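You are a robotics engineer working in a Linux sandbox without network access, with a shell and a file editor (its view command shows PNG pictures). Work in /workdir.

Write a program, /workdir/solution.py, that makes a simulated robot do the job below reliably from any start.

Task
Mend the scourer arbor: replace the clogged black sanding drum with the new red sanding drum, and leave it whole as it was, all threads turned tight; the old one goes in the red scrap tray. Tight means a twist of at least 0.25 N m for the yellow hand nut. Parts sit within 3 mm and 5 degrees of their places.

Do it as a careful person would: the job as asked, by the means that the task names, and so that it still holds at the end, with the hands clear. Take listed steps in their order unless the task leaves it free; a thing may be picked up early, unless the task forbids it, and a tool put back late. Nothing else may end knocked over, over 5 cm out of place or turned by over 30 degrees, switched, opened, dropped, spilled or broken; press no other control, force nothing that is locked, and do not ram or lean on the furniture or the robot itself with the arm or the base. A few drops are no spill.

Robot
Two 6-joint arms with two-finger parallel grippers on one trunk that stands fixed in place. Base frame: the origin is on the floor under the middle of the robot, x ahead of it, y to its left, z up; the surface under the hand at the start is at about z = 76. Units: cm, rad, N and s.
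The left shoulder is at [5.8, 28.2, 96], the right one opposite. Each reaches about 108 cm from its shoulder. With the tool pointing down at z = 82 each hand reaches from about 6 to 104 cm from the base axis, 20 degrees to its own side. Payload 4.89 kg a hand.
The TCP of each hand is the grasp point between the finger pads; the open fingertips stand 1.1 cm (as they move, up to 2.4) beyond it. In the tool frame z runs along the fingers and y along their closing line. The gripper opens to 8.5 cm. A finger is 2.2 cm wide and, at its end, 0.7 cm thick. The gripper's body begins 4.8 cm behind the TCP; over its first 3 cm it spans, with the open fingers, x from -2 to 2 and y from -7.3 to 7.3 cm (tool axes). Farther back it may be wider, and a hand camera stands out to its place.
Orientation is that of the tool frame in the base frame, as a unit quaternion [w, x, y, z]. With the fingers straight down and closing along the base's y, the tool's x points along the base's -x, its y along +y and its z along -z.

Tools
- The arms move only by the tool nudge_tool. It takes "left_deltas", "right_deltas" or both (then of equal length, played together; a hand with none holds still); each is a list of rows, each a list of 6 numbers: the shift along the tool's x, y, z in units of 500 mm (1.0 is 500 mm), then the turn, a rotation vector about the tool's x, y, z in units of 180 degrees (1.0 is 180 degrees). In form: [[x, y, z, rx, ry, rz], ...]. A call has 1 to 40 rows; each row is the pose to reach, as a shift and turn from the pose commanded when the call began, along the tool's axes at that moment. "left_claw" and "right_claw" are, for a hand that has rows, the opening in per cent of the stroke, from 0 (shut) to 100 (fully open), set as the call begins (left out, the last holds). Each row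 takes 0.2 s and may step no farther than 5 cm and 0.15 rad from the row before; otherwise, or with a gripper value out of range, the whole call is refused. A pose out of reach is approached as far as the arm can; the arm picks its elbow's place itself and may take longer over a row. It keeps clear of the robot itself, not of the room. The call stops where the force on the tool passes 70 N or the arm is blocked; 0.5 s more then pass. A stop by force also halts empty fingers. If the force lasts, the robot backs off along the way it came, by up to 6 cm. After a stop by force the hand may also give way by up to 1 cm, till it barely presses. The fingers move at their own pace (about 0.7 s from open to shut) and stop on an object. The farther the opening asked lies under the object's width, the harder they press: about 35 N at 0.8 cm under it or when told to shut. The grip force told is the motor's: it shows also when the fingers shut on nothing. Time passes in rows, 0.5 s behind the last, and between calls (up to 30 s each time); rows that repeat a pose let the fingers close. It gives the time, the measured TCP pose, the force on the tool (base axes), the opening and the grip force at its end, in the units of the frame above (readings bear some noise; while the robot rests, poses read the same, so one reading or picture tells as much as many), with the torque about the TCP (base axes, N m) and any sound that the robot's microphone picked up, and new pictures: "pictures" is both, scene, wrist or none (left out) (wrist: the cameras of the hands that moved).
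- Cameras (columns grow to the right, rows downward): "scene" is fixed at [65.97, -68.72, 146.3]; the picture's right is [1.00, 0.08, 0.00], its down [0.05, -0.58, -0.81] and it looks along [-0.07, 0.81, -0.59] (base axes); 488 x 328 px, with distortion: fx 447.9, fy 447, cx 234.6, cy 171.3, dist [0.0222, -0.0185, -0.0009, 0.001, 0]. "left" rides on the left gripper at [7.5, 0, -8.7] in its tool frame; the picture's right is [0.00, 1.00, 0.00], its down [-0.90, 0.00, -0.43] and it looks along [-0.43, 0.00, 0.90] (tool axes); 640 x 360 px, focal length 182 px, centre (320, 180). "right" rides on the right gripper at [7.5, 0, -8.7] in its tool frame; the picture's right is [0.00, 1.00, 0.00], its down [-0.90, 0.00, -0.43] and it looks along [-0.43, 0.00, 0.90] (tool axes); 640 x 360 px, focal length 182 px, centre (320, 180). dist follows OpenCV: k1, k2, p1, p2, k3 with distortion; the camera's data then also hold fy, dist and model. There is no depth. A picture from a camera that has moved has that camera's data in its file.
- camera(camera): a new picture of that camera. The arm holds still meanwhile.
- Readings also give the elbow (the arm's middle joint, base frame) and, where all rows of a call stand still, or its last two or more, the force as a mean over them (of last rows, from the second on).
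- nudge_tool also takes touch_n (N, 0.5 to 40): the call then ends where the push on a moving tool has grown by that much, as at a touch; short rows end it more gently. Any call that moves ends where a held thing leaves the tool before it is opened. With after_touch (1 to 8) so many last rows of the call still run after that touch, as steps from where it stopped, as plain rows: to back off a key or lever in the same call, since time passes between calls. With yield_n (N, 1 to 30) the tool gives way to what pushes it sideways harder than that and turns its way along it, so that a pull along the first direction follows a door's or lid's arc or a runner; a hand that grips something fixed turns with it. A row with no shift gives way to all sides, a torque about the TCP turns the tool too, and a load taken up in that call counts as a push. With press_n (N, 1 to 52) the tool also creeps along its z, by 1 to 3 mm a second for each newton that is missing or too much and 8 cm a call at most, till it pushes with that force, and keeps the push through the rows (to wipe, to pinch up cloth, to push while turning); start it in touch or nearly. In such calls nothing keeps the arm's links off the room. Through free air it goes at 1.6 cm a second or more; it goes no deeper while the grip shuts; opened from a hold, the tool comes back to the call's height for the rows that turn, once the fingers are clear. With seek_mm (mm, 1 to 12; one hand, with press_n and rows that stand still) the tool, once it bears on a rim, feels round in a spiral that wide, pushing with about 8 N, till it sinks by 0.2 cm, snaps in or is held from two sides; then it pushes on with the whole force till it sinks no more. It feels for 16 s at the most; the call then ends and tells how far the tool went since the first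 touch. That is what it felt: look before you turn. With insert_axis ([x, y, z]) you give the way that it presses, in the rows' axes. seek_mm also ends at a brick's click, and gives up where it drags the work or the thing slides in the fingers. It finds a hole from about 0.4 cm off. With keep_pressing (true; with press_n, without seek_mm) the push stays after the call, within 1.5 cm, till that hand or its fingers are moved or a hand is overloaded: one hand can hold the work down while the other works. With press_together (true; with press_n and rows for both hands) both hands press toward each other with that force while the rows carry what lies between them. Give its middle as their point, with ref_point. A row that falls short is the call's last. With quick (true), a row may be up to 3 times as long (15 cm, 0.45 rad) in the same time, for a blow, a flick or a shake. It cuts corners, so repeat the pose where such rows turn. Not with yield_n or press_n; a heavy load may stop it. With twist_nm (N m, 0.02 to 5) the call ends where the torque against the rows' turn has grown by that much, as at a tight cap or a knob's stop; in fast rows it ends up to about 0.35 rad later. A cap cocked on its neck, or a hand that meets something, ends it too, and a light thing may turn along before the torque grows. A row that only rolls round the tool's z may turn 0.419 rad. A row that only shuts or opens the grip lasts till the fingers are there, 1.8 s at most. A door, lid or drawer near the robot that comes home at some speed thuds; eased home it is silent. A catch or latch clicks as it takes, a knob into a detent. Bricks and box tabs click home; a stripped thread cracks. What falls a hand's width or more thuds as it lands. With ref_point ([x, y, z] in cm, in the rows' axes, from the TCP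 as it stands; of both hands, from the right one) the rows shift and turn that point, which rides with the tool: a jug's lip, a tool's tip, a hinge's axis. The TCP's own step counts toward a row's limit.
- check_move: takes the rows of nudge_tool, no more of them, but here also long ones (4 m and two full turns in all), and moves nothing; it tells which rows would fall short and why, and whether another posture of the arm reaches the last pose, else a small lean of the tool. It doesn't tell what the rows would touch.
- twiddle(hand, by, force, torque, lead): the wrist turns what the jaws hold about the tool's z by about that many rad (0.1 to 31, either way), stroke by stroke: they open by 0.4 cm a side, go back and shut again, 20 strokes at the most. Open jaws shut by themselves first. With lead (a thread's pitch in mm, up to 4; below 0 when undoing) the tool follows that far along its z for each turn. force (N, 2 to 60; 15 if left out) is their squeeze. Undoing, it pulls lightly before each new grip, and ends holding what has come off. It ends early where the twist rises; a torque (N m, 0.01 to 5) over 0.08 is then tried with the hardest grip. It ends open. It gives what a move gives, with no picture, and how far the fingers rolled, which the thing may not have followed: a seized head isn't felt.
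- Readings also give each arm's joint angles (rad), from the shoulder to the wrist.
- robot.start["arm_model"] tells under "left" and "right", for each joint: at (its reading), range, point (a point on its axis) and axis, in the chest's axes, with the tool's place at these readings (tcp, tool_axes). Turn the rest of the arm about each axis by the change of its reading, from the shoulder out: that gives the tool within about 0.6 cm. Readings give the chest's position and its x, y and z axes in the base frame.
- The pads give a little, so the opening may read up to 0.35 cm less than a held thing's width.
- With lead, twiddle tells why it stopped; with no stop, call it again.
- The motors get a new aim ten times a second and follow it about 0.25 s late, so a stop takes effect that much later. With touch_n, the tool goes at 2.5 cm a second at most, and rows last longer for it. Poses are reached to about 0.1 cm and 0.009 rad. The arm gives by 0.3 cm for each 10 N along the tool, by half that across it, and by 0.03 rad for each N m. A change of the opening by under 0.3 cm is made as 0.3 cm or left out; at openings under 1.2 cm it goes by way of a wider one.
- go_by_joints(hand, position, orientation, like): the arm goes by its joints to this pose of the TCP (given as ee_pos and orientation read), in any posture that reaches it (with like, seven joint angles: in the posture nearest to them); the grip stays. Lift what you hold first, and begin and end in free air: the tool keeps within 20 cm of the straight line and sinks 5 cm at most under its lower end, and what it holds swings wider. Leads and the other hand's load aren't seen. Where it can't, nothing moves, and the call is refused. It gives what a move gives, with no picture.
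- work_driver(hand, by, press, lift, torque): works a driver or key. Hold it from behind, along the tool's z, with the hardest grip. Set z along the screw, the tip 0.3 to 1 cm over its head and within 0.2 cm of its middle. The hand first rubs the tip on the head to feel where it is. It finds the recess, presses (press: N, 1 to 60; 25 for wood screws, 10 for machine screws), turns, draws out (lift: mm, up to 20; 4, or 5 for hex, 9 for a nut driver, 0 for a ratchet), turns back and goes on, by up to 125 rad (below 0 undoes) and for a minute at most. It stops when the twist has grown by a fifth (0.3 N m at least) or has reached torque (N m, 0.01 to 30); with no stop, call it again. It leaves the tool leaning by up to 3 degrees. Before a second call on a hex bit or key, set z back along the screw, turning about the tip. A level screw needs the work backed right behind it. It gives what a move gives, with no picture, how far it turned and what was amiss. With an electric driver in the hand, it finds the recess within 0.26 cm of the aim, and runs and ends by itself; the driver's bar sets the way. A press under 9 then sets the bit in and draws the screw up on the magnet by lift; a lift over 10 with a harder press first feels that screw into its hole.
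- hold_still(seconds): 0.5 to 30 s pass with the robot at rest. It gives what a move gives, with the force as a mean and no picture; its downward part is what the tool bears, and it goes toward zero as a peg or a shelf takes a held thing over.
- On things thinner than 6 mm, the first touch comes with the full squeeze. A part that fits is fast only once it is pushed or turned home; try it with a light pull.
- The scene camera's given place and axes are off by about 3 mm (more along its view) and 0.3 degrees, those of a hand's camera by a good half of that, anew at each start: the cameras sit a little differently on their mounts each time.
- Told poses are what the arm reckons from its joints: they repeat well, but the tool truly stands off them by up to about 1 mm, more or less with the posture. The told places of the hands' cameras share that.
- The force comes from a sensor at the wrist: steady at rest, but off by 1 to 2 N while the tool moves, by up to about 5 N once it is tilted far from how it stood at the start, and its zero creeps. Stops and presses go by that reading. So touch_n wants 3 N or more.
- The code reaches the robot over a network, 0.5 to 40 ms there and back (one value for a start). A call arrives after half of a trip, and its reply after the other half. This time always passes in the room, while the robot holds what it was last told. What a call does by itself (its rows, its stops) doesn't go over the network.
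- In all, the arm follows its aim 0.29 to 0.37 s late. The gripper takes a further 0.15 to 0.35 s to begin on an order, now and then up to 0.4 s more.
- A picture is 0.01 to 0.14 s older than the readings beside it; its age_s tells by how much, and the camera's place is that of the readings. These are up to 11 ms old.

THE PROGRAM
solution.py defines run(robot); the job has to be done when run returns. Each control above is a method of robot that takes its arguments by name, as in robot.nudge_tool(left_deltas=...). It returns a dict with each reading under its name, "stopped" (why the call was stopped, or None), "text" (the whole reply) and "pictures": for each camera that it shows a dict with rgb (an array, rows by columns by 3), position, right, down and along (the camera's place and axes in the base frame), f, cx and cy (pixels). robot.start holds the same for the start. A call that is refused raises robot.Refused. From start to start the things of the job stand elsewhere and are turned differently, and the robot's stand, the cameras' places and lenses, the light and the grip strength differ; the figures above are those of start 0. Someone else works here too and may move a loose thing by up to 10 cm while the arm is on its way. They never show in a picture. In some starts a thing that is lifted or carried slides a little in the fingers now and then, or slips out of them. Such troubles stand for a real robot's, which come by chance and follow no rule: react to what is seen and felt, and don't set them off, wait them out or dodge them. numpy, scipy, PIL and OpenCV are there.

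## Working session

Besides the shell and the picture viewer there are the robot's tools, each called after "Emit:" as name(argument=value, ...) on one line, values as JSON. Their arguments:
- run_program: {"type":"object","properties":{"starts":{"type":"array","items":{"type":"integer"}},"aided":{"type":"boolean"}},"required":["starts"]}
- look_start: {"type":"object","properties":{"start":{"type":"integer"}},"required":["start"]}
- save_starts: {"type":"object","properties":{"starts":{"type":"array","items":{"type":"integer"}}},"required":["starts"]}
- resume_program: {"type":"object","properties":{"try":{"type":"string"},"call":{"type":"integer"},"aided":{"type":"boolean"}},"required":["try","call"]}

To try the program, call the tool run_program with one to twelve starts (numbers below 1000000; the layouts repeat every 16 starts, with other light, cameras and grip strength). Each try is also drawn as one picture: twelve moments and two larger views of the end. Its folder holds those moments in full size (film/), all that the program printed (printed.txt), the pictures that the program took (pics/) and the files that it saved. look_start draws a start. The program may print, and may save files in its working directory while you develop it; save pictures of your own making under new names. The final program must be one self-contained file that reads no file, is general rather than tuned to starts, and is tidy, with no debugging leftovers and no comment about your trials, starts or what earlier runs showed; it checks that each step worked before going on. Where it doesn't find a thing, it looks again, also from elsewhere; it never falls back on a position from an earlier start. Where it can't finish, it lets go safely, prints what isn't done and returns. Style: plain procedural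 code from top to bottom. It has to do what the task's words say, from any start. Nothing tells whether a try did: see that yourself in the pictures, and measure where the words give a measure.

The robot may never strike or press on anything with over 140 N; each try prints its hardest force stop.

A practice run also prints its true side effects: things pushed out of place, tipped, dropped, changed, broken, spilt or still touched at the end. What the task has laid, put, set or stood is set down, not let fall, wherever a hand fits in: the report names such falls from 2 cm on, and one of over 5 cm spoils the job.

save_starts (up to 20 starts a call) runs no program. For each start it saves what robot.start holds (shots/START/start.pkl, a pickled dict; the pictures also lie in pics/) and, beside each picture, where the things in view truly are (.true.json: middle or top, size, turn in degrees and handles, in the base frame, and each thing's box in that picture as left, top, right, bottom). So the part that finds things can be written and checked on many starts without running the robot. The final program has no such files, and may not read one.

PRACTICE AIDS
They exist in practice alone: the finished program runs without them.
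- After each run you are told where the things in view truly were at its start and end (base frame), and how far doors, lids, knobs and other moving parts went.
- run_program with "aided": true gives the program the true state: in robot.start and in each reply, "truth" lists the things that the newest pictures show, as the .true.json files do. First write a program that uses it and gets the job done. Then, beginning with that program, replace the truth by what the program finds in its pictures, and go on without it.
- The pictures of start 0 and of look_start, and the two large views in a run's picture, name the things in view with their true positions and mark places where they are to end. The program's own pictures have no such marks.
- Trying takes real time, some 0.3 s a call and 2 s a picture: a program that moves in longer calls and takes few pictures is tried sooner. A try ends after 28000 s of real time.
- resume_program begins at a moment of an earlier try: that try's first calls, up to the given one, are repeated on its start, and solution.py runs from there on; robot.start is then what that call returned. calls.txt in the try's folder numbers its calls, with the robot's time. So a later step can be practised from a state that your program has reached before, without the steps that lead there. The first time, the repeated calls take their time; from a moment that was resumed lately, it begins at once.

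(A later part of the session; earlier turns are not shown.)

```bash
cd /workdir && ls && ls dev runs && cat dev/lib1.py && cat dev/t6.py
```

```text
dev
pics
runs
shots
show_truth.py
solution.py
start0
dev:
handgeo.py
kin.py
lib0.py
lib1.py
mont.py
ortho.py
t1.py
t2.py
t3.py
t4.py
t5.py
t6.py
t7.py

runs:
002_start0
003_start0
004_start0
005_start0
006_start0
007_start0
007_start1
007_start14
008_start0
008_start1
008_start14
008_start2
import pickle
import numpy as np
from scipy.spatial.transform import Rotation as Rot
np.set_printoptions(precision=2, suppress=True, linewidth=160)
S = {'n': 0}
UP = np.array([0, 0, 1.0])
PARTS = {
 'nut': dict(w=3.8, h=1.9, z=14.4, tilt=0, low=0.45, sq=1.0, key='nut'),
 'flange': dict(w=4.2, h=1.0, z=13.4, tilt=0, low=0.2, sq=1.0, key='flange'),
 'felt': dict(w=5.6, h=2.0, z=11.4, tilt=0, low=0.3, sq=0.35, key='felt'),
 'sp2': dict(w=3.2, h=1.2, z=10.2, tilt=0, low=0.2, sq=1.0, key='spacer'),
 'blue': dict(w=5.0, h=2.4, z=7.8, tilt=45, low=0.25, sq=1.0, key='blue'),
 'sp1': dict(w=3.2, h=1.2, z=6.6, tilt=45, low=0.2, sq=1.0, key='spacer'),
 'black': dict(w=5.6, h=3.0, z=3.6, tilt=45, low=0.4, sq=1.0, key='black'),
 'red': dict(w=5.6, h=3.0, z=3.6, tilt=45, low=0.4, sq=1.0, key='new red'),
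}
def pose():
    r = S['last']
    w, x, y, z = r['right_orientation']
    return np.array(r['right_ee_pos'], float), Rot.from_quat([x, y, z, w]).as_matrix()
def tool(yaw, tilt):
    return Rot.from_euler('ZY', [yaw, tilt], degrees=True).as_matrix() @ np.diag([-1.0, 1.0, -1.0])
def show(tag):
    r = S['last']; p, R = pose()
    extra = [l for l in r['text'].split('\n') if not l.startswith(('left', 'chest', 'right', 't:', 'stopped'))]
    print(f"{tag} t={r['t']:.0f} p={p} z={R[:,2]} F={r.get('right_mean force', r['right_ft_force'])} T={r['right_wrist_torque']} w={r['right_gripper_width']} g={r['right_grip_force']} {(r['stopped'] or '')[:70]} {extra or ''}")
def call(name, tag='', **kw):
    r = getattr(S['robot'], name)(**kw)
    S['last'] = r
    if tag: show(tag)
    return r
def snap(name, cam='right'):
    r = S['robot'].camera(camera=cam)
    d = dict(r['pictures'][cam])
    d['state'] = {k: v for k, v in S['last'].items() if k not in ('pictures', 'arm_model')}
    d['truth'] = r.get('truth')
    S['n'] += 1
    pickle.dump(d, open(f"p{S['n']:03d}_{name}.pkl", 'wb'))
    return d
def tip(w):
    return 1.1 + np.sqrt(5.67**2 - (3.7 - (8.5 - w) / 2)**2) - 4.3
def pct(w): return float(np.clip(w / 8.5 * 100, 0, 100))
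def move(p, yaw=None, tilt=None, step=3.0, w=None, tag='', **kw):
    y1 = S['yaw'] if yaw is None else yaw
    t1 = S['tilt'] if tilt is None else tilt
    p0, R0 = pose(); p = np.array(p, float)
    n = int(max(1, np.ceil(np.linalg.norm(p - p0) / step), np.ceil(np.radians(np.hypot(y1 - S['yaw'], t1 - S['tilt'])) / 0.13)))
    if n > 38 or abs(y1 - S['yaw']) > 170:
        r = move((p + p0) / 2, (y1 + S['yaw']) / 2, (t1 + S['tilt']) / 2, step, w, **kw)
        return r if r['stopped'] else move(p, y1, t1, step, w, tag, **kw)
    rows = []
    for k in range(1, n + 1):
        a = k / n
        R = tool(S['yaw'] + a * (y1 - S['yaw']), S['tilt'] + a * (t1 - S['tilt']))
        rows.append(list(np.r_[R0.T @ (p - p0) * a / 50, Rot.from_matrix(R0.T @ R).as_rotvec() / np.pi]))
    if w is not None: kw['right_claw'] = pct(w)
    r = call('nudge_tool', tag, right_deltas=rows + [rows[-1]], **kw)
    if r['stopped']:
        show('STOP')
        sync()
    else:
        S['yaw'], S['tilt'] = y1, t1
    return r
def sync():
    R = pose()[1]
    yaw = np.degrees(np.arctan2(-R[0, 1], R[1, 1]))
    q = S['last']['right_joint angles']
    guess = np.degrees(q[0] - q[6])
    S['yaw'] = yaw + 360 * round((guess - yaw) / 360)
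    S['tilt'] = np.degrees(np.arctan2(R[2, 0], -R[2, 2]))
def shift(d, step=0.4, tag='', hold=2, **kw):
    v = pose()[1].T @ np.array(d, float) / 50
    n = int(max(1, np.ceil(np.linalg.norm(d) / step)))
    rows = [list(np.r_[v * k / n, 0, 0, 0]) for k in range(1, n + 1)]
    return call('nudge_tool', tag, right_deltas=rows + [rows[-1]] * hold, **kw)
def jaws(w, tag=''):
    return call('nudge_tool', tag, right_deltas=[[0] * 6] * 4, right_claw=pct(w))
def tcp_for(P, foot, yaw):
    R = tool(yaw, P['tilt'])
    return np.array(foot) + UP * P['low'] - R @ [-1.1 if P['tilt'] else 0, 0, tip(P['w'])]
def truth(d, P, near):
    c = [t for t in d['truth'] if P['key'] in t['name'] and 'size' in t and 'centre' in t]
    if not c: return None
    t = min(c, key=lambda t: np.linalg.norm(np.array(t['centre']) - near))
    print('      truth', t['name'], t['centre'], t['tilt'])
    return np.array(t['centre']) - UP * P['h'] / 2
def held(P): return abs(S['last']['right_gripper_width'] - P['w']) < 0.5 and S['last']['right_grip_force'] > 2
def travel(p, yaw, tilt, w=None, step=3.0):
    p0 = pose()[0]
    if p0[2] < 96.5 and np.linalg.norm(p0[:2] - p[:2]) > 1: move([p0[0], p0[1], 97], step=step)
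    move([p[0], p[1], max(97, p[2])], yaw, tilt, w=w, step=step)
    return move(p, step=step)
def pick(name, foot):
    P = PARTS[name]
    for k in range(4):
        travel(tcp_for(P, foot, -90) + UP * 14, -90, P['tilt'], w=P['w'] + 2)
        f = truth(snap(name + '_look'), P, foot)
        if f is not None and f[2] < 78 and np.linalg.norm(f - foot) < 15: foot = f
        move(tcp_for(P, foot, -90) + UP * 4.5)
        f = truth(snap(name + '_hover'), P, foot)
        if f is not None and f[2] < 78 and np.linalg.norm(f - foot) < 15:
            if np.linalg.norm(f - foot) > 1:
                foot = f; continue
            foot = f
        move(tcp_for(P, foot, -90), step=0.5, touch_n=6)
        snap(name + '_at')
        jaws(P['w'] - P['sq'], name + ' grip')
        shift(UP * 2)
        if held(P): return True
    return False
def put(name, foot):
    P = PARTS[name]
    p = tcp_for(P, foot, -90)
    r = travel(p + UP * 4, -90, P['tilt'], step=2)
    if not held(P):
        print('LOST', name); snap(name + '_lost'); return
    snap(name + '_over')
    move(p + UP * 0.8, step=1)
    shift(-UP * 2, step=0.15, touch_n=3, tag=name + ' down')
    jaws(P['w'] + (0.8 if name == 'black' else 1.6))
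    snap(name + '_free')
    shift(UP * 5, step=1.5)
    truth(snap(name + '_left'), P, foot)
import pickle
import numpy as np
from scipy.spatial.transform import Rotation as Rot
np.set_printoptions(precision=2, suppress=True, linewidth=160)
S = {'n': 0}
UP = np.array([0, 0, 1.0])
PARTS = {
 'nut': dict(w=3.8, h=1.9, z=14.4, tilt=0, low=0.45, sq=1.0, key='nut'),
 'flange': dict(w=4.2, h=1.0, z=13.4, tilt=0, low=0.2, sq=1.0, key='flange'),
 'felt': dict(w=5.6, h=2.0, z=11.4, tilt=0, low=0.3, sq=0.35, key='felt'),
 'sp2': dict(w=3.2, h=1.2, z=10.2, tilt=0, low=0.2, sq=1.0, key='spacer'),
 'blue': dict(w=5.0, h=2.4, z=7.8, tilt=45, low=0.25, sq=1.0, key='blue'),
 'sp1': dict(w=3.2, h=1.2, z=6.6, tilt=45, low=0.2, sq=1.0, key='spacer'),
 'black': dict(w=5.6, h=3.0, z=3.6, tilt=45, low=0.4, sq=1.0, key='black'),
 'red': dict(w=5.6, h=3.0, z=3.6, tilt=45, low=0.4, sq=1.0, key='new red'),
}
def pose():
    r = S['last']
    w, x, y, z = r['right_orientation']
    return np.array(r['right_ee_pos'], float), Rot.from_quat([x, y, z, w]).as_matrix()
def tool(yaw, tilt):
    return Rot.from_euler('ZY', [yaw, tilt], degrees=True).as_matrix() @ np.diag([-1.0, 1.0, -1.0])
def show(tag):
    r = S['last']; p, R = pose()
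    extra = [l for l in r['text'].split('\n') if not l.startswith(('left', 'chest', 'right', 't:', 'stopped'))]
    print(f"{tag} t={r['t']:.0f} p={p} z={R[:,2]} F={r.get('right_mean force', r['right_ft_force'])} T={r['right_wrist_torque']} w={r['right_gripper_width']} g={r['right_grip_force']} {(r['stopped'] or '')[:70]} {extra or ''}")
def call(name, tag='', **kw):
    r = getattr(S['robot'], name)(**kw)
    S['last'] = r
    if tag: show(tag)
    return r
def snap(name, cam='right'):
    r = S['robot'].camera(camera=cam)
    d = dict(r['pictures'][cam])
    d['state'] = {k: v for k, v in S['last'].items() if k not in ('pictures', 'arm_model')}
    d['truth'] = r.get('truth')
    S['n'] += 1
    pickle.dump(d, open(f"p{S['n']:03d}_{name}.pkl", 'wb'))
    return d
def tip(w):
    return 1.1 + np.sqrt(5.67**2 - (3.7 - (8.5 - w) / 2)**2) - 4.3
def pct(w): return float(np.clip(w / 8.5 * 100, 0, 100))
def move(p, yaw=None, tilt=None, step=3.0, w=None, tag='', **kw):
    y1 = S['yaw'] if yaw is None else yaw
    t1 = S['tilt'] if tilt is None else tilt
    p0, R0 = pose(); p = np.array(p, float)
    n = int(max(1, np.ceil(np.linalg.norm(p - p0) / step), np.ceil(np.radians(np.hypot(y1 - S['yaw'], t1 - S['tilt'])) / 0.13)))
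    if n > 38 or abs(y1 - S['yaw']) > 170:
        r = move((p + p0) / 2, (y1 + S['yaw']) / 2, (t1 + S['tilt']) / 2, step, w, **kw)
        return r if r['stopped'] else move(p, y1, t1, step, w, tag, **kw)
    rows = []
    for k in range(1, n + 1):
        a = k / n
        R = tool(S['yaw'] + a * (y1 - S['yaw']), S['tilt'] + a * (t1 - S['tilt']))
        rows.append(list(np.r_[R0.T @ (p - p0) * a / 50, Rot.from_matrix(R0.T @ R).as_rotvec() / np.pi]))
    if w is not None: kw['right_claw'] = pct(w)
    r = call('nudge_tool', tag, right_deltas=rows + [rows[-1]], **kw)
    if r['stopped']:
        show('STOP')
        sync()
    else:
        S['yaw'], S['tilt'] = y1, t1
    return r
def sync():
    R = pose()[1]
    yaw = np.degrees(np.arctan2(-R[0, 1], R[1, 1]))
    q = S['last']['right_joint angles']
    guess = np.degrees(q[0] - q[6])
    S['yaw'] = yaw + 360 * round((guess - yaw) / 360)
    S['tilt'] = np.degrees(np.arctan2(R[2, 0], -R[2, 2]))
def shift(d, step=0.4, tag='', hold=2, **kw):
    v = pose()[1].T @ np.array(d, float) / 50
    n = int(max(1, np.ceil(np.linalg.norm(d) / step)))
    rows = [list(np.r_[v * k / n, 0, 0, 0]) for k in range(1, n + 1)]
    return call('nudge_tool', tag, right_deltas=rows + [rows[-1]] * hold, **kw)
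def jaws(w, tag=''):
    return call('nudge_tool', tag, right_deltas=[[0] * 6] * 4, right_claw=pct(w))
def tcp_for(P, foot, yaw):
    R = tool(yaw, P['tilt'])
    return np.array(foot) + UP * P['low'] - R @ [-1.1 if P['tilt'] else 0, 0, tip(P['w'])]
def truth(d, P, near):
    c = [t for t in d['truth'] if P['key'] in t['name'] and 'size' in t and 'centre' in t]
    if not c: return None
    t = min(c, key=lambda t: np.linalg.norm(np.array(t['centre']) - near))
    print('      truth', t['name'], t['centre'], t['tilt'])
    return np.array(t['centre']) - UP * P['h'] / 2
def held(P): return abs(S['last']['right_gripper_width'] - P['w']) < 0.5 and S['last']['right_grip_force'] > 2
def travel(p, yaw, tilt, w=None, step=3.0):
    p0 = pose()[0]
    if p0[2] < 96.5 and np.linalg.norm(p0[:2] - p[:2]) > 1: move([p0[0], p0[1], 97], step=step)
    move([p[0], p[1], max(97, p[2])], yaw, tilt, w=w, step=step)
    return move(p, step=step)
def pick(name, foot):
    P = PARTS[name]
    for k in range(4):
        travel(tcp_for(P, foot, -90) + UP * 14, -90, P['tilt'], w=P['w'] + 2)
        f = truth(snap(name + '_look'), P, foot)
        if f is not None and f[2] < 78 and np.linalg.norm(f - foot) < 15: foot = f
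        move(tcp_for(P, foot, -90) + UP * 4.5)
        f = truth(snap(name + '_hover'), P, foot)
        if f is not None and f[2] < 78 and np.linalg.norm(f - foot) < 15:
            if np.linalg.norm(f - foot) > 1:
                foot = f; continue
            foot = f
        move(tcp_for(P, foot, -90), step=0.5, touch_n=6)
        snap(name + '_at')
        jaws(P['w'] - P['sq'], name + ' grip')
        shift(UP * 2)
        if held(P): return True
    return False
def put(name, foot):
    P = PARTS[name]
    p = tcp_for(P, foot, -90)
    r = travel(p + UP * 4, -90, P['tilt'], step=2)
    if not held(P):
        print('LOST', name); snap(name + '_lost'); return
    snap(name + '_over')
    move(p + UP * 0.8, step=1)
    shift(-UP * 2, step=0.15, touch_n=3, tag=name + ' down')
    jaws(P['w'] + (0.8 if name == 'black' else 1.6))
    snap(name + '_free')
    shift(UP * 5, step=1.5)
    truth(snap(name + '_left'), P, foot)
def run(robot):
    S['robot'] = robot; S['last'] = robot.start
    sync()
    T = {t['name']: np.array(t['centre']) for t in robot.start['truth'] if 'centre' in t}
    A = np.r_[T['yellow hand nut'][:2], 76.0]
    red = T['new red sanding drum'] - UP * 1.5
    tray = T['red scrap tray'] - UP * 1.1
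    call('nudge_tool', left_deltas=[[0.06 * k * 0.5, 0.06 * k * 0.4, -0.06 * k * 0.3, 0, 0, 0] for k in range(1, 11)])
    move(A + [-4, -10, 32], 0, 0, tag='over'); snap('overview')
    for yaw in (90, 0, -90, -135):
        move(A + [0, 0, 20.5], yaw, 0); snap('cal')
    move(tcp_for(PARTS['blue'], A + UP * 17.5, -90), -90, 45); snap('cal')
    move(tcp_for(PARTS['blue'], A + UP * 15.0, -90), -90, 45); snap('cal')
    move(A + [0, 0, 20.5], -90, 0, w=5.8)
    N = PARTS['nut']
    move(tcp_for(N, A + UP * 14.4, -90)); snap('nut_on')
    jaws(2.8, 'nut grip')
    for k in range(6):
        r = call('twiddle', 'tw', hand='right', by=-31, lead=-1.5, force=30)
        if r['stopped'] and 'come off' in r['stopped']: break
    sync()
    shift(UP * 3, touch_n=10); snap('nut_up')
    spots = {'nut': (-12, 9), 'flange': (-12, 0), 'felt': (12, 0), 'sp2': (2, 12)}
    cand = [(-12, -12), (1, -13), (-12, -22), (1, -23), (-5, -30)]
    cand = [c for c in cand if np.linalg.norm(A[:2] + c - red[:2]) > 9]
    spots['blue'], spots['sp1'] = cand[:2]
    spots = {k: A + [v[0], v[1], 0] for k, v in spots.items()}
    spots['black'] = tray
    put('nut', spots['nut'])
    for name in ('flange', 'felt', 'sp2', 'blue', 'sp1', 'black'):
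        P = PARTS[name]
        for k in range(3):
            p = tcp_for(P, A + UP * P['z'], -90)
            top = tcp_for(P, A + UP * 17.2, -90)
            travel(top, -90, P['tilt'], w=P['w'] + 2); snap(name + '_rod')
            move(p + UP * 0.6, step=2); move(p, step=0.2, touch_n=6, tag=name + ' at'); snap(name + '_on')
            jaws(P['w'] - P['sq'], name + ' grip')
            shift(UP * 2, touch_n=12, tag='lift')
            shift(UP * (top[2] - pose()[0][2]), touch_n=12, tag='lift')
            if held(P) and pose()[0][2] > top[2] - 0.4: break
            print('LIFT FAILED'); snap(name + '_fail')
            if held(P): shift(UP * (p[2] - pose()[0][2]), touch_n=6)
            jaws(P['w'] + 2)
        truth(snap(name + '_up'), P, A + UP * 18)
        put(name, spots[name])
    travel(A + [-4, -10, 32], 0, 0, w=8.5); snap('overview'); snap('scene', 'scene')
    spots['red'] = red
    for name in ('red', 'sp1', 'blue', 'sp2', 'felt', 'flange', 'nut'):
        P = PARTS[name]
        for k in range(3):
            if not pick(name, spots[name]): print('NO PICK', name); return
            top = tcp_for(P, A + UP * 17.2, -90)
            travel(top + UP * 0.5, -90, P['tilt'], step=2)
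            move(top)
            if held(P): break
            print('LOST', name); d = snap(name + '_lost')
            travel(A + [-4, -10, 32], 0, 0, w=8.5)
            f = truth(snap('overview'), P, A)
            if f is not None: spots[name] = f
        truth(snap(name + '_aim'), P, A + UP * 18)
        seat = tcp_for(P, A + UP * P['z'], -90)
        for k in range(4):
            r = shift(UP * (seat[2] - 0.6 - pose()[0][2]), step=0.4, touch_n=4, tag=f'{name} in (seat {seat[2]:.2f})')
            if name == 'nut' or pose()[0][2] < seat[2] + 0.3: break
            snap(name + '_stuck')
            ax = pose()[1].T @ -UP
            call('nudge_tool', 'seek', right_deltas=[[0] * 6] * 3, press_n=8, seek_mm=4, insert_axis=list(ax))
        truth(snap(name + '_in'), P, A + UP * P['z'])
        if name == 'nut': break
        jaws(P['w'] + 1.6)
        shift(UP * (top[2] + 0.5 - pose()[0][2]), step=2)
        truth(snap(name + '_done'), P, A + UP * P['z'])
    for k in range(6):
        r = call('twiddle', 'tw', hand='right', by=31, lead=1.5, force=30, torque=0.4)
        truth(snap('nut_tw'), P, A + UP * 15)
        if r['stopped']: print(r['stopped']); break
    sync()
    shift(UP * 4, step=2)
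    truth(snap('end'), P, A + UP * 15)
```

```bash
cd /workdir && cat dev/mont.py dev/ortho.py dev/kin.py && cat show_truth.py && ls runs/007_start0 runs/008_start1 && cat runs/008_start1/printed.txt | head -50
```

```text
import sys,pickle,numpy as np
from PIL import Image,ImageDraw
# usage: mont.py out cols scale crop|- files...
out,cols,scale,crop=sys.argv[1],int(sys.argv[2]),float(sys.argv[3]),sys.argv[4]
ims=[]
for f in sys.argv[5:]:
    im=Image.fromarray(pickle.load(open(f,'rb'))['rgb']) if f.endswith('pkl') else Image.open(f).convert('RGB')
    if crop!='-': im=im.crop(tuple(map(int,crop.split(','))))
    im=im.resize((int(im.size[0]*scale),int(im.size[1]*scale)),Image.BICUBIC)
    ImageDraw.Draw(im).text((3,3),f.split('/')[-1],fill=(0,255,0))
    ims.append(im)
w,h=max(i.size[0] for i in ims),max(i.size[1] for i in ims)
M=Image.new('RGB',(w*cols,h*((len(ims)+cols-1)//cols)))
for i,im in enumerate(ims): M.paste(im,((i%cols)*w,(i//cols)*h))
M.save(out)
import pickle,sys,json,numpy as np,cv2
def proj(c,P):
    Q=np.asarray(P,float)-c['position']
    z=Q@c['along']; x=Q@c['right']/z; y=Q@c['down']/z
    if 'dist' in c:
        k1,k2,p1,p2,k3=c['dist']; r2=x*x+y*y; s=1+k1*r2+k2*r2**2+k3*r2**3
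        x,y=x*s+2*p1*x*y+p2*(r2+2*x*x), y*s+p1*(r2+2*y*y)+2*p2*x*y
    return np.stack([c['f']*x+c['cx'],c.get('fy',c['f'])*y+c['cy']],-1)
def ortho(c,A,z=76,s=8):
    X,Y=np.meshgrid(np.arange(45,-30,-1/s),np.arange(45,-50,-1/s),indexing='ij')
    P=np.stack([X+A[0],Y+A[1],0*X+z],-1); uv=(proj(c,P)-0.5).astype(np.float32)
    im=cv2.remap(c['rgb'],uv[...,0],uv[...,1],cv2.INTER_LINEAR)
    for g in range(-50,50,10):
        cv2.line(im,(0,int((45-g)*s)),(2000,int((45-g)*s)),(0,255,0),1); cv2.line(im,(int((45-g)*s),0),(int((45-g)*s),2000),(0,255,0),1)
        cv2.putText(im,str(g),(2,int((45-g)*s)-2),0,0.45,(255,255,0)); cv2.putText(im,str(g),(int((45-g)*s)+2,12),0,0.45,(255,255,0))
    return im
if __name__=='__main__':
    ims=[]
    for s,cam in ((0,'right'),(14,'scene'),(3,'left'),(1,'right')):
        d=pickle.load(open(f'shots/{s}/start.pkl','rb'))
        A=[t['centre'] for t in json.load(open(f'shots/{s}/pics/000_scene.true.json'))['things'] if 'nut' in t['name']][0]
        ims.append(ortho(d['pictures'][cam],A))
    cv2.imwrite('pics/m.png',np.vstack([np.hstack(ims[:2]),np.hstack(ims[2:])])[...,::-1])
import pickle,numpy as np,sys
from scipy.spatial.transform import Rotation as Rot
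from scipy.optimize import least_squares
sys.path.insert(0,'dev')
from lib0 import tool
M=pickle.load(open('shots/0/start.pkl','rb'))['arm_model']['right']
def fk(q):
    R=np.eye(3);t=np.zeros(3);pts=[]
    for a,p,ax,qq in zip(M['at'],M['point'],M['axis'],q):
        p=np.array(p);pts.append(R@p+t)
        Rj=Rot.from_rotvec(np.array(ax)*(qq-a)).as_matrix()
        t=t+R@(p-Rj@p);R=R@Rj
    return R@np.array(M['tcp'])+t+[0,0,96],R@np.array(M['tool_axes']).T,np.array(pts)+[0,0,96]
def ik(p,R,q):
    def f(q):
        pp,RR,_=fk(q);return np.r_[pp-p,30*Rot.from_matrix(RR@R.T).as_rotvec()]
    s=least_squares(f,q);return s.x,np.linalg.norm(s.fun)
if __name__=='__main__':
  for P in ((46,-1,96),(76,4,98),(76,4,82),(30,-30,78),(30,12,78),(85,-30,78),(86,12,78),(66,29,80)):
    print(P)
    for h in (0,20,40,60,90,120,150):
        q=np.array(M['at'])
        for a in np.linspace(0,1,8): q,e=ik(np.array(P)*a+np.array([52,-20,111])*(1-a),tool((h-180)*a,-45*a),q)
        pts=fk(q)[2]
        print('   h',h,np.round(q[[0,1,3,4,5,6]],2),round(e,2),'w1',np.round(pts[4]),'wc',np.round(pts[6]))
import json,pickle,sys
for s in map(int,sys.argv[1:]):
    d=pickle.load(open(f'shots/{s}/start.pkl','rb'))
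    print('==',s,d['left_ee_pos'],d['right_ee_pos'],d['chest position'],d['pictures']['scene']['position'],d['pictures']['scene']['rgb'].shape,d['pictures']['scene']['f'],d['pictures']['right']['f'])
    seen={}
    for c in ('scene','right','left'):
        for t in json.load(open(f'shots/{s}/pics/000_{c}.true.json'))['things']:
            if 'centre' in t and 'size' in t: seen[t['name']]=t
            elif 'centre' in t: seen[t['name']]=t
    for n,t in sorted(seen.items(),key=lambda kv:kv[1]['centre'][2]): print('   ',n,t['centre'],t.get('size'),t.get('yaw'),t.get('foot_top_z'))
runs/007_start0:
calls.txt
film
film.png
p001_overview.pkl
p002_cal.pkl
p003_cal.pkl
p004_cal.pkl
p005_cal.pkl
p006_cal.pkl
p007_cal.pkl
p008_nut_on.pkl
p009_nut_up.pkl
p010_nut_over.pkl
p011_nut_free.pkl
p012_nut_left.pkl
p013_flange_rod.pkl
p014_flange_on.pkl
p015_flange_up.pkl
p016_flange_over.pkl
p017_flange_free.pkl
p018_flange_left.pkl
p019_felt_rod.pkl
p020_felt_on.pkl
p021_felt_up.pkl
p022_felt_over.pkl
p023_felt_free.pkl
p024_felt_left.pkl
p025_sp2_rod.pkl
p026_sp2_on.pkl
p027_sp2_up.pkl
p028_sp2_over.pkl
p029_sp2_free.pkl
p030_sp2_left.pkl
p031_blue_rod.pkl
p032_blue_on.pkl
p033_blue_up.pkl
p034_blue_over.pkl
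p035_blue_free.pkl
p036_blue_left.pkl
p037_sp1_rod.pkl
p038_sp1_on.pkl
p039_sp1_up.pkl
p040_sp1_over.pkl
p041_sp1_free.pkl
p042_sp1_left.pkl
p043_black_rod.pkl
p044_black_on.pkl
p045_black_up.pkl
p046_black_over.pkl
p047_black_free.pkl
p048_black_left.pkl
p049_overview.pkl
p050_scene.pkl
p051_red_look.pkl
p052_red_hover.pkl
p053_red_at.pkl
p054_red_aim.pkl
p055_red_stuck.pkl
p056_red_in.pkl
p057_red_done.pkl
p058_sp1_look.pkl
p059_sp1_hover.pkl
p060_sp1_at.pkl
p061_sp1_aim.pkl
p062_sp1_in.pkl
p063_sp1_done.pkl
p064_blue_look.pkl
p065_blue_hover.pkl
p066_blue_at.pkl
p067_blue_lost.pkl
p068_overview.pkl
p069_blue_look.pkl
p070_blue_hover.pkl
p071_blue_at.pkl
p072_blue_look.pkl
p073_blue_hover.pkl
p074_blue_at.pkl
p075_blue_aim.pkl
p076_blue_stuck.pkl
p077_blue_in.pkl
p078_blue_done.pkl
p079_sp2_look.pkl
p080_sp2_hover.pkl
p081_sp2_at.pkl
p082_sp2_aim.pkl
p083_sp2_in.pkl
p084_sp2_done.pkl
p085_felt_look.pkl
p086_felt_hover.pkl
p087_felt_at.pkl
p088_felt_aim.pkl
p089_felt_in.pkl
p090_felt_done.pkl
p091_flange_look.pkl
p092_flange_hover.pkl
p093_flange_at.pkl
p094_flange_aim.pkl
p095_flange_in.pkl
p096_flange_done.pkl
p097_nut_look.pkl
p098_nut_hover.pkl
p099_nut_at.pkl
p100_nut_aim.pkl
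p101_nut_in.pkl
p102_nut_tw.pkl
p103_nut_tw.pkl
p104_nut_tw.pkl
p105_end.pkl
pics
printed.txt
solution.py

runs/008_start1:
calls.txt
film
film.png
p001_hover.pkl
p002_sq0.2.pkl
p003_sq0.2b.pkl
p004_hover.pkl
p005_sq0.3.pkl
p006_sq0.3b.pkl
p007_hover.pkl
p008_sq0.45.pkl
p009_sq0.45b.pkl
p010_hover.pkl
p011_sq0.7.pkl
p012_sq0.7b.pkl
p013_hover.pkl
p014_sq1.0.pkl
p015_sq1.0b.pkl
p016_hover.pkl
p017_sq0.3.pkl
p018_sq0.3b.pkl
p019_hover.pkl
p020_sq0.45.pkl
p021_sq0.45b.pkl
p022_hover.pkl
p023_sq1.0.pkl
p024_sq1.0b.pkl
pics
printed.txt
solution.py
      truth new red sanding drum [64.6, -15.4, 77.5] 0
sq 0.2 t=10 p=[ 64.65 -16.01  78.39] z=[-0.    0.71 -0.71] F=[1.82, -0.91, 1.05] T=[0.04, 0.19, 0.22] w=5.47 g=1.5  
  up t=12 p=[ 64.59 -16.14  80.84] z=[ 0.    0.71 -0.71] F=[1.6, -1.0, -0.6] T=[0.13, 0.15, 0.14] w=5.47 g=1.7  
      truth new red sanding drum [64.6, -15.5, 80.0] 0
  up t=18 p=[ 64.51 -16.01  80.92] z=[ 0.    0.71 -0.71] F=[1.7, -0.8, -0.5] T=[0.09, 0.16, 0.18] w=5.47 g=1.1  
      truth new red sanding drum [64.5, -15.4, 80.0] 1
      in hand [-0.01 -0.03 -0.02]
      truth new red sanding drum [64.5, -15.3, 77.5] 0
sq 0.3 t=29 p=[ 64.44 -15.9   78.38] z=[ 0.    0.71 -0.71] F=[2.09, -1.39, 1.39] T=[0.07, 0.21, 0.22] w=5.47 g=0.7 stopped in row 4 (right hand): the held thing left the tool; the comma 
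  up t=31 p=[ 64.49 -16.    80.9 ] z=[ 0.    0.71 -0.71] F=[2.0, -0.6, 0.5] T=[0.05, 0.19, 0.19] w=6.29 g=0.0  
      truth new red sanding drum [64.3, -15.1, 77.8] 6
  up t=37 p=[ 64.6  -15.94  80.85] z=[-0.01  0.71 -0.71] F=[1.5, -0.7, 0.0] T=[0.1, 0.12, 0.17] w=5.33 g=0.1  
      truth new red sanding drum [64.0, -18.6, 77.5] 0
      in hand [-0.6  -3.3  -2.45]
      truth new red sanding drum [64.0, -18.6, 77.5] 0
sq 0.45 t=48 p=[ 63.98 -19.28  78.4 ] z=[ 0.    0.71 -0.71] F=[1.85, -1.12, 1.64] T=[-0.02, 0.2, 0.23] w=5.35 g=7.0  
  up t=49 p=[ 63.95 -19.24  80.9 ] z=[ 0.    0.71 -0.71] F=[2.4, -0.8, -0.6] T=[0.1, 0.24, 0.24] w=5.35 g=7.4  
      truth new red sanding drum [64.0, -18.5, 80.0] 0
  up t=55 p=[ 64.   -19.19  80.9 ] z=[-0.    0.7  -0.71] F=[2.2, -0.9, -0.6] T=[0.1, 0.2, 0.24] w=5.35 g=6.8  
      truth new red sanding drum [64.0, -18.5, 80.0] 0
      in hand [ 0.    0.05 -0.  ]
      truth new red sanding drum [64.0, -18.5, 77.5] 0
sq 0.7 t=66 p=[ 64.02 -19.14  78.48] z=[ 0.    0.71 -0.71] F=[1.57, -0.94, 1.27] T=[0.04, 0.13, 0.16] w=5.23 g=12.9  
  up t=67 p=[ 64.01 -19.18  80.81] z=[ 0.    0.71 -0.71] F=[2.0, -0.6, -0.6] T=[0.09, 0.18, 0.21] w=5.23 g=12.4  
      truth new red sanding drum [64.0, -18.5, 79.8] 0
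  up t=74 p=[ 64.   -19.09  80.89] z=[-0.    0.7  -0.71] F=[2.3, -0.9, -0.7] T=[0.14, 0.19, 0.23] w=5.23 g=12.9  
      truth new red sanding drum [64.0, -18.4, 79.9] 0
      in hand [ 0.    0.05 -0.09]
      truth new red sanding drum [64.0, -18.5, 77.5] 0
sq 1.0 t=85 p=[ 64.06 -19.19  78.4 ] z=[ 0.    0.71 -0.71] F=[2.07, -0.96, 1.3] T=[0.05, 0.24, 0.25] w=5.09 g=22.7  
  up t=86 p=[ 64.02 -19.07  80.81] z=[-0.    0.71 -0.71] F=[2.1, -0.8, -0.7] T=[0.12, 0.17, 0.2] w=5.09 g=22.6  
      truth new red sanding drum [64.0, -18.4, 79.9] 1
  up t=92 p=[ 63.96 -19.15  80.93] z=[-0.    0.71 -0.71] F=[2.3, -0.7, -0.7] T=[0.08, 0.2, 0.23] w=5.09 g=22.1  
      truth new red sanding drum [64.0, -18.4, 80.0] 1
      in hand [ 0.04  0.11 -0.03]
      truth new red sanding drum [64.0, -18.4, 77.5] 0
sq 0.3 t=103 p=[ 63.93 -18.98  78.43] z=[-0.    0.71 -0.71] F=[1.88, -1.28, 1.32] T=[0.06, 0.21, 0.24] w=5.57 g=0.1 stopped in row 4 (right hand): the held thing left the tool; the comma 
  up t=104 p=[ 63.96 -19.09  80.84] z=[-0.    0.71 -0.71] F=[2.1, -1.0, -0.7] T=[0.13, 0.18, 0.19] w=5.4 g=4.7  
      truth new red sanding drum [64.0, -18.4, 79.5] 1
  up t=110 p=[ 63.94 -19.08  80.88] z=[-0.    0.7  -0.71] F=[1.9, -0.7, -0.6] T=[0.1, 0.18, 0.19] w=5.4 g=5.3  
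      truth new red sanding drum [64.0, -18.4, 79.5] 1
      in hand [ 0.06  0.04 -0.48]
      truth new red sanding drum [64.0, -18.4, 77.5] 0
sq 0.45 t=121 p=[ 64.01 -19.03  78.47] z=[-0.    0.7  -0.71] F=[1.74, -0.89, 1.17] T=[0.07, 0.2, 0.21] w=5.35 g=5.9  
  up t=122 p=[ 64.   -19.05  80.87] z=[ 0.01  0.71 -0.71] F=[1.7, -0.6, -0.7] T=[0.08, 0.15, 0.16] w=5.35 g=5.7  
      truth new red sanding drum [64.0, -18.4, 79.9] 1
  up t=128 p=[ 64.   -19.04  80.82] z=[-0.    0.71 -0.71] F=[1.9, -0.9, -0.8] T=[0.14, 0.18, 0.17] w=5.35 g=6.0  
      truth new red sanding drum [64.0, -18.4, 79.9] 0
      in hand [ 0.    0.   -0.02]
      truth new red sanding drum [64.1, -18.3, 77.5] 0
```

```bash
cd /workdir && head -12 runs/008_start2/printed.txt | cut -c1-200; tail -30 runs/008_start2/printed.txt | cut -c1-250; python show_truth.py 0 1 2 3 | cut -c1-160; python dev/mont.py pics/m.png 3 1 - runs/007_start0/p00[1-9]*.pkl
```

```text
      truth new red sanding drum [64.8, -20.5, 77.5] 0
sq 0.2 t=11 p=[ 64.76 -21.15  78.42] z=[-0.    0.71 -0.71] F=[-1.22, -0.75, -1.61] T=[0.32, -0.14, -0.09] w=5.44 g=0.6  
  up t=12 p=[ 64.86 -21.15  80.81] z=[ 0.    0.71 -0.71] F=[-0.7, -0.9, -3.2] T=[0.35, -0.1, -0.04] w=5.44 g=0.5  
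      truth new red sanding drum [64.9, -20.6, 79.9] 0
  up t=18 p=[ 64.8  -21.12  80.89] z=[ 0.    0.71 -0.71] F=[-0.6, -1.0, -3.1] T=[0.35, -0.1, -0.03] w=5.44 g=1.0  
      truth new red sanding drum [64.8, -20.6, 80.0] 0
      in hand [ 0.   -0.12  0.01]
      truth new red sanding drum [64.8, -20.6, 77.5] 0
sq 0.3 t=30 p=[ 64.8  -21.22  78.45] z=[ 0.    0.71 -0.71] F=[-0.65, -1.01, -1.89] T=[0.29, -0.14, -0.06] w=5.41 g=2.4  
  up t=31 p=[ 64.82 -21.2   80.89] z=[ 0.    0.71 -0.71] F=[-0.6, -0.8, -3.2] T=[0.34, -0.1, -0.04] w=5.41 g=2.8  
      truth new red sanding drum [64.8, -20.6, 79.9] 0
  up t=37 p=[ 64.78 -21.24  80.89] z=[-0.    0.71 -0.71] F=[-0.7, -0.9, -3.0] T=[0.32, -0.1, -0.06] w=5.41 g=2.9  
      truth new red sanding drum [64.8, -20.5, 79.9] 0
      in hand [ 0.01  0.07 -0.09]
      truth new red sanding drum [64.8, -20.5, 77.5] 0
sq 1.0 t=85 p=[ 64.79 -21.15  78.45] z=[ 0.    0.71 -0.71] F=[-1.29, -1.16, -0.16] T=[0.33, -0.08, -0.09] w=5.09 g=18.7  
  up t=86 p=[ 64.79 -21.12  80.86] z=[ 0.    0.71 -0.71] F=[-1.1, -0.9, -3.0] T=[0.33, -0.14, -0.08] w=5.09 g=18.9  
      truth new red sanding drum [64.8, -20.4, 79.9] 0
  up t=93 p=[ 64.79 -21.2   80.88] z=[-0.    0.71 -0.71] F=[-1.2, -0.9, -3.1] T=[0.32, -0.14, -0.1] w=5.09 g=18.4  
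      truth new red sanding drum [64.8, -20.5, 79.9] 1
      in hand [ 0.01  0.06 -0.08]
      truth new red sanding drum [64.8, -20.5, 77.5] 0
sq 0.3 t=104 p=[ 64.77 -21.11  78.39] z=[-0.    0.71 -0.71] F=[-1.18, -1.34, -1.74] T=[0.34, -0.19, -0.1] w=5.38 g=2.5  
  up t=105 p=[ 64.83 -21.07  80.87] z=[ 0.    0.71 -0.71] F=[-1.1, -1.0, -2.9] T=[0.32, -0.14, -0.08] w=5.38 g=2.4  
      truth new red sanding drum [64.9, -20.5, 80.0] 0
  up t=111 p=[ 64.75 -21.14  80.89] z=[-0.01  0.71 -0.71] F=[-1.1, -1.1, -3.5] T=[0.39, -0.13, -0.1] w=5.38 g=2.1  
      truth new red sanding drum [64.8, -20.5, 80.0] 0
      in hand [0.05 0.   0.01]
      truth new red sanding drum [64.8, -20.5, 77.5] 0
sq 0.45 t=122 p=[ 64.8  -21.12  78.45] z=[ 0.01  0.71 -0.71] F=[-1.2, -1.24, -1.75] T=[0.32, -0.1, -0.06] w=5.28 g=5.1  
  up t=123 p=[ 64.79 -21.26  80.9 ] z=[-0.    0.71 -0.7 ] F=[-1.0, -0.7, -3.2] T=[0.33, -0.12, -0.09] w=5.28 g=4.4  
      truth new red sanding drum [64.8, -20.6, 79.9] 0
  up t=130 p=[ 64.84 -21.16  80.82] z=[ 0.    0.71 -0.71] F=[-1.1, -0.6, -3.4] T=[0.34, -0.14, -0.08] w=5.28 g=4.8  
      truth new red sanding drum [64.8, -20.6, 79.9] 0
      in hand [-0.04 -0.08 -0.02]
      truth new red sanding drum [64.8, -20.5, 77.5] 0
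sq 1.0 t=141 p=[ 64.77 -21.17  78.38] z=[-0.    0.71 -0.71] F=[-0.67, -1.35, -0.9] T=[0.21, -0.1, -0.04] w=5.09 g=17.8  
  up t=142 p=[ 64.72 -21.07  80.79] z=[-0.    0.71 -0.7 ] F=[-1.0, -0.9, -3.3] T=[0.36, -0.12, -0.07] w=5.09 g=17.1  
      truth new red sanding drum [64.7, -20.4, 79.9] 0
  up t=149 p=[ 64.84 -21.13  80.93] z=[-0.    0.7  -0.71] F=[-0.5, -1.1, -3.5] T=[0.39, -0.07, -0.04] w=5.09 g=17.1  
      truth new red sanding drum [64.8, -20.5, 80.0] 0
      in hand [-0.04 -0.01 -0.03]
== 0 [48.51, 28.03, 112.34] [52.2, -20.37, 111.33] [-0.03, 0.0, 96.0] [ 65.97 -68.72 146.3 ] (328, 488, 3) 447.9 181.5
    new red sanding drum [57.1, -12.9, 77.5] [5.6, 5.6, 3.0] 39.0 [76.0, 79.0]
    red scrap tray [51.0, 24.0, 77.5] [13.0, 10.0, 3.0] -90.0 [76.0, 79.0]
    clogged black sanding drum [61.0, -1.0, 81.1] [5.6, 5.6, 3.0] -90.0 [79.6, 82.6]
    low carton front flap [81.2, -26.0, 81.9] None None None
    arbor spacer [61.0, -1.0, 83.2] [3.2, 3.2, 1.2] -90.0 [82.6, 83.8]
    blue sanding drum [61.0, -1.0, 85.0] [5.0, 5.0, 2.4] -90.0 [83.8, 86.2]
    felt bob [61.0, -1.0, 88.4] [5.6, 5.6, 2.0] -90.0 [87.4, 89.4]
    arbor flange [61.0, -1.0, 89.9] [4.2, 4.2, 1.0] -90.0 [89.4, 90.4]
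    yellow hand nut [61.0, -1.0, 91.3] [3.8, 3.8, 1.9] -90.0 [90.4, 92.3]
    low carton left flap [91.5, -11.5, 91.4] None None None
== 1 [61.75, 37.64, 111.85] [52.35, -20.03, 116.02] [-0.01, -0.01, 96.0] [119.14 -97.1  161.49] (328, 488, 3) 450.8 181.5
    new red sanding drum [64.6, -15.4, 77.5] [5.6, 5.6, 3.0] 142.0 [76.0, 79.0]
    red scrap tray [66.0, 29.0, 77.5] [13.0, 10.0, 3.0] -90.0 [76.0, 79.0]
    clogged black sanding drum [76.0, 4.0, 81.1] [5.6, 5.6, 3.0] -90.0 [79.6, 82.6]
    arbor spacer [76.0, 4.0, 83.2] [3.2, 3.2, 1.2] -90.0 [82.6, 83.8]
    blue sanding drum [76.0, 4.0, 85.0] [5.0, 5.0, 2.4] -90.0 [83.8, 86.2]
    felt bob [76.0, 4.0, 88.4] [5.6, 5.6, 2.0] -90.0 [87.4, 89.4]
    arbor flange [76.0, 4.0, 89.9] [4.2, 4.2, 1.0] -90.0 [89.4, 90.4]
    yellow hand nut [76.0, 4.0, 91.3] [3.8, 3.8, 1.9] -90.0 [90.4, 92.3]
== 2 [53.1, 17.99, 113.38] [50.27, -24.76, 113.82] [-0.0, 0.0, 96.02] [ 72.54 -68.96 149.  ] (328, 488, 3) 443.2 181.5
    new red sanding drum [72.1, -14.5, 77.5] [5.6, 5.6, 3.0] -123.0 [76.0, 79.0]
    red scrap tray [56.0, 24.0, 77.5] [13.0, 10.0, 3.0] -90.0 [76.0, 79.0]
    clogged black sanding drum [66.0, -1.0, 81.1] [5.6, 5.6, 3.0] -90.0 [79.6, 82.6]
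    arbor spacer [66.0, -1.0, 83.2] [3.2, 3.2, 1.2] -90.0 [82.6, 83.8]
    blue sanding drum [66.0, -1.0, 85.0] [5.0, 5.0, 2.4] -90.0 [83.8, 86.2]
    felt bob [66.0, -1.0, 88.4] [5.6, 5.6, 2.0] -90.0 [87.4, 89.4]
    arbor flange [66.0, -1.0, 89.9] [4.2, 4.2, 1.0] -90.0 [89.4, 90.4]
    yellow hand nut [66.0, -1.0, 91.3] [3.8, 3.8, 1.9] -90.0 [90.4, 92.3]
== 3 [57.5, 20.84, 112.17] [56.68, -26.4, 113.29] [-0.0, 0.0, 95.99] [ 73.04 -78.55 145.81] (328, 488, 3) 412.8 181.5
    new red sanding drum [61.6, -23.6, 77.5] [5.6, 5.6, 3.0] -95.0 [76.0, 79.0]
    red scrap tray [46.0, 24.0, 77.5] [13.0, 10.0, 3.0] -90.0 [76.0, 79.0]
    clogged black sanding drum [56.0, -1.0, 81.1] [5.6, 5.6, 3.0] -90.0 [79.6, 82.6]
    low carton front flap [76.2, -26.0, 81.9] None None None
    arbor spacer [56.0, -1.0, 83.2] [3.2, 3.2, 1.2] -90.0 [82.6, 83.8]
    blue sanding drum [56.0, -1.0, 85.0] [5.0, 5.0, 2.4] -90.0 [83.8, 86.2]
    low carton right flap [86.5, -44.5, 86.2] None None None
    felt bob [56.0, -1.0, 88.4] [5.6, 5.6, 2.0] -90.0 [87.4, 89.4]
    arbor leaflet [84.4, 12.7, 89.3] [42.0, 19.3, 26.5] -51.0 [76.0, 102.5]
    arbor flange [56.0, -1.0, 89.9] [4.2, 4.2, 1.0] -90.0 [89.4, 90.4]
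    yellow hand nut [56.0, -1.0, 91.3] [3.8, 3.8, 1.9] -90.0 [90.4, 92.3]
    low carton left flap [86.5, -11.5, 91.4] None None None
```

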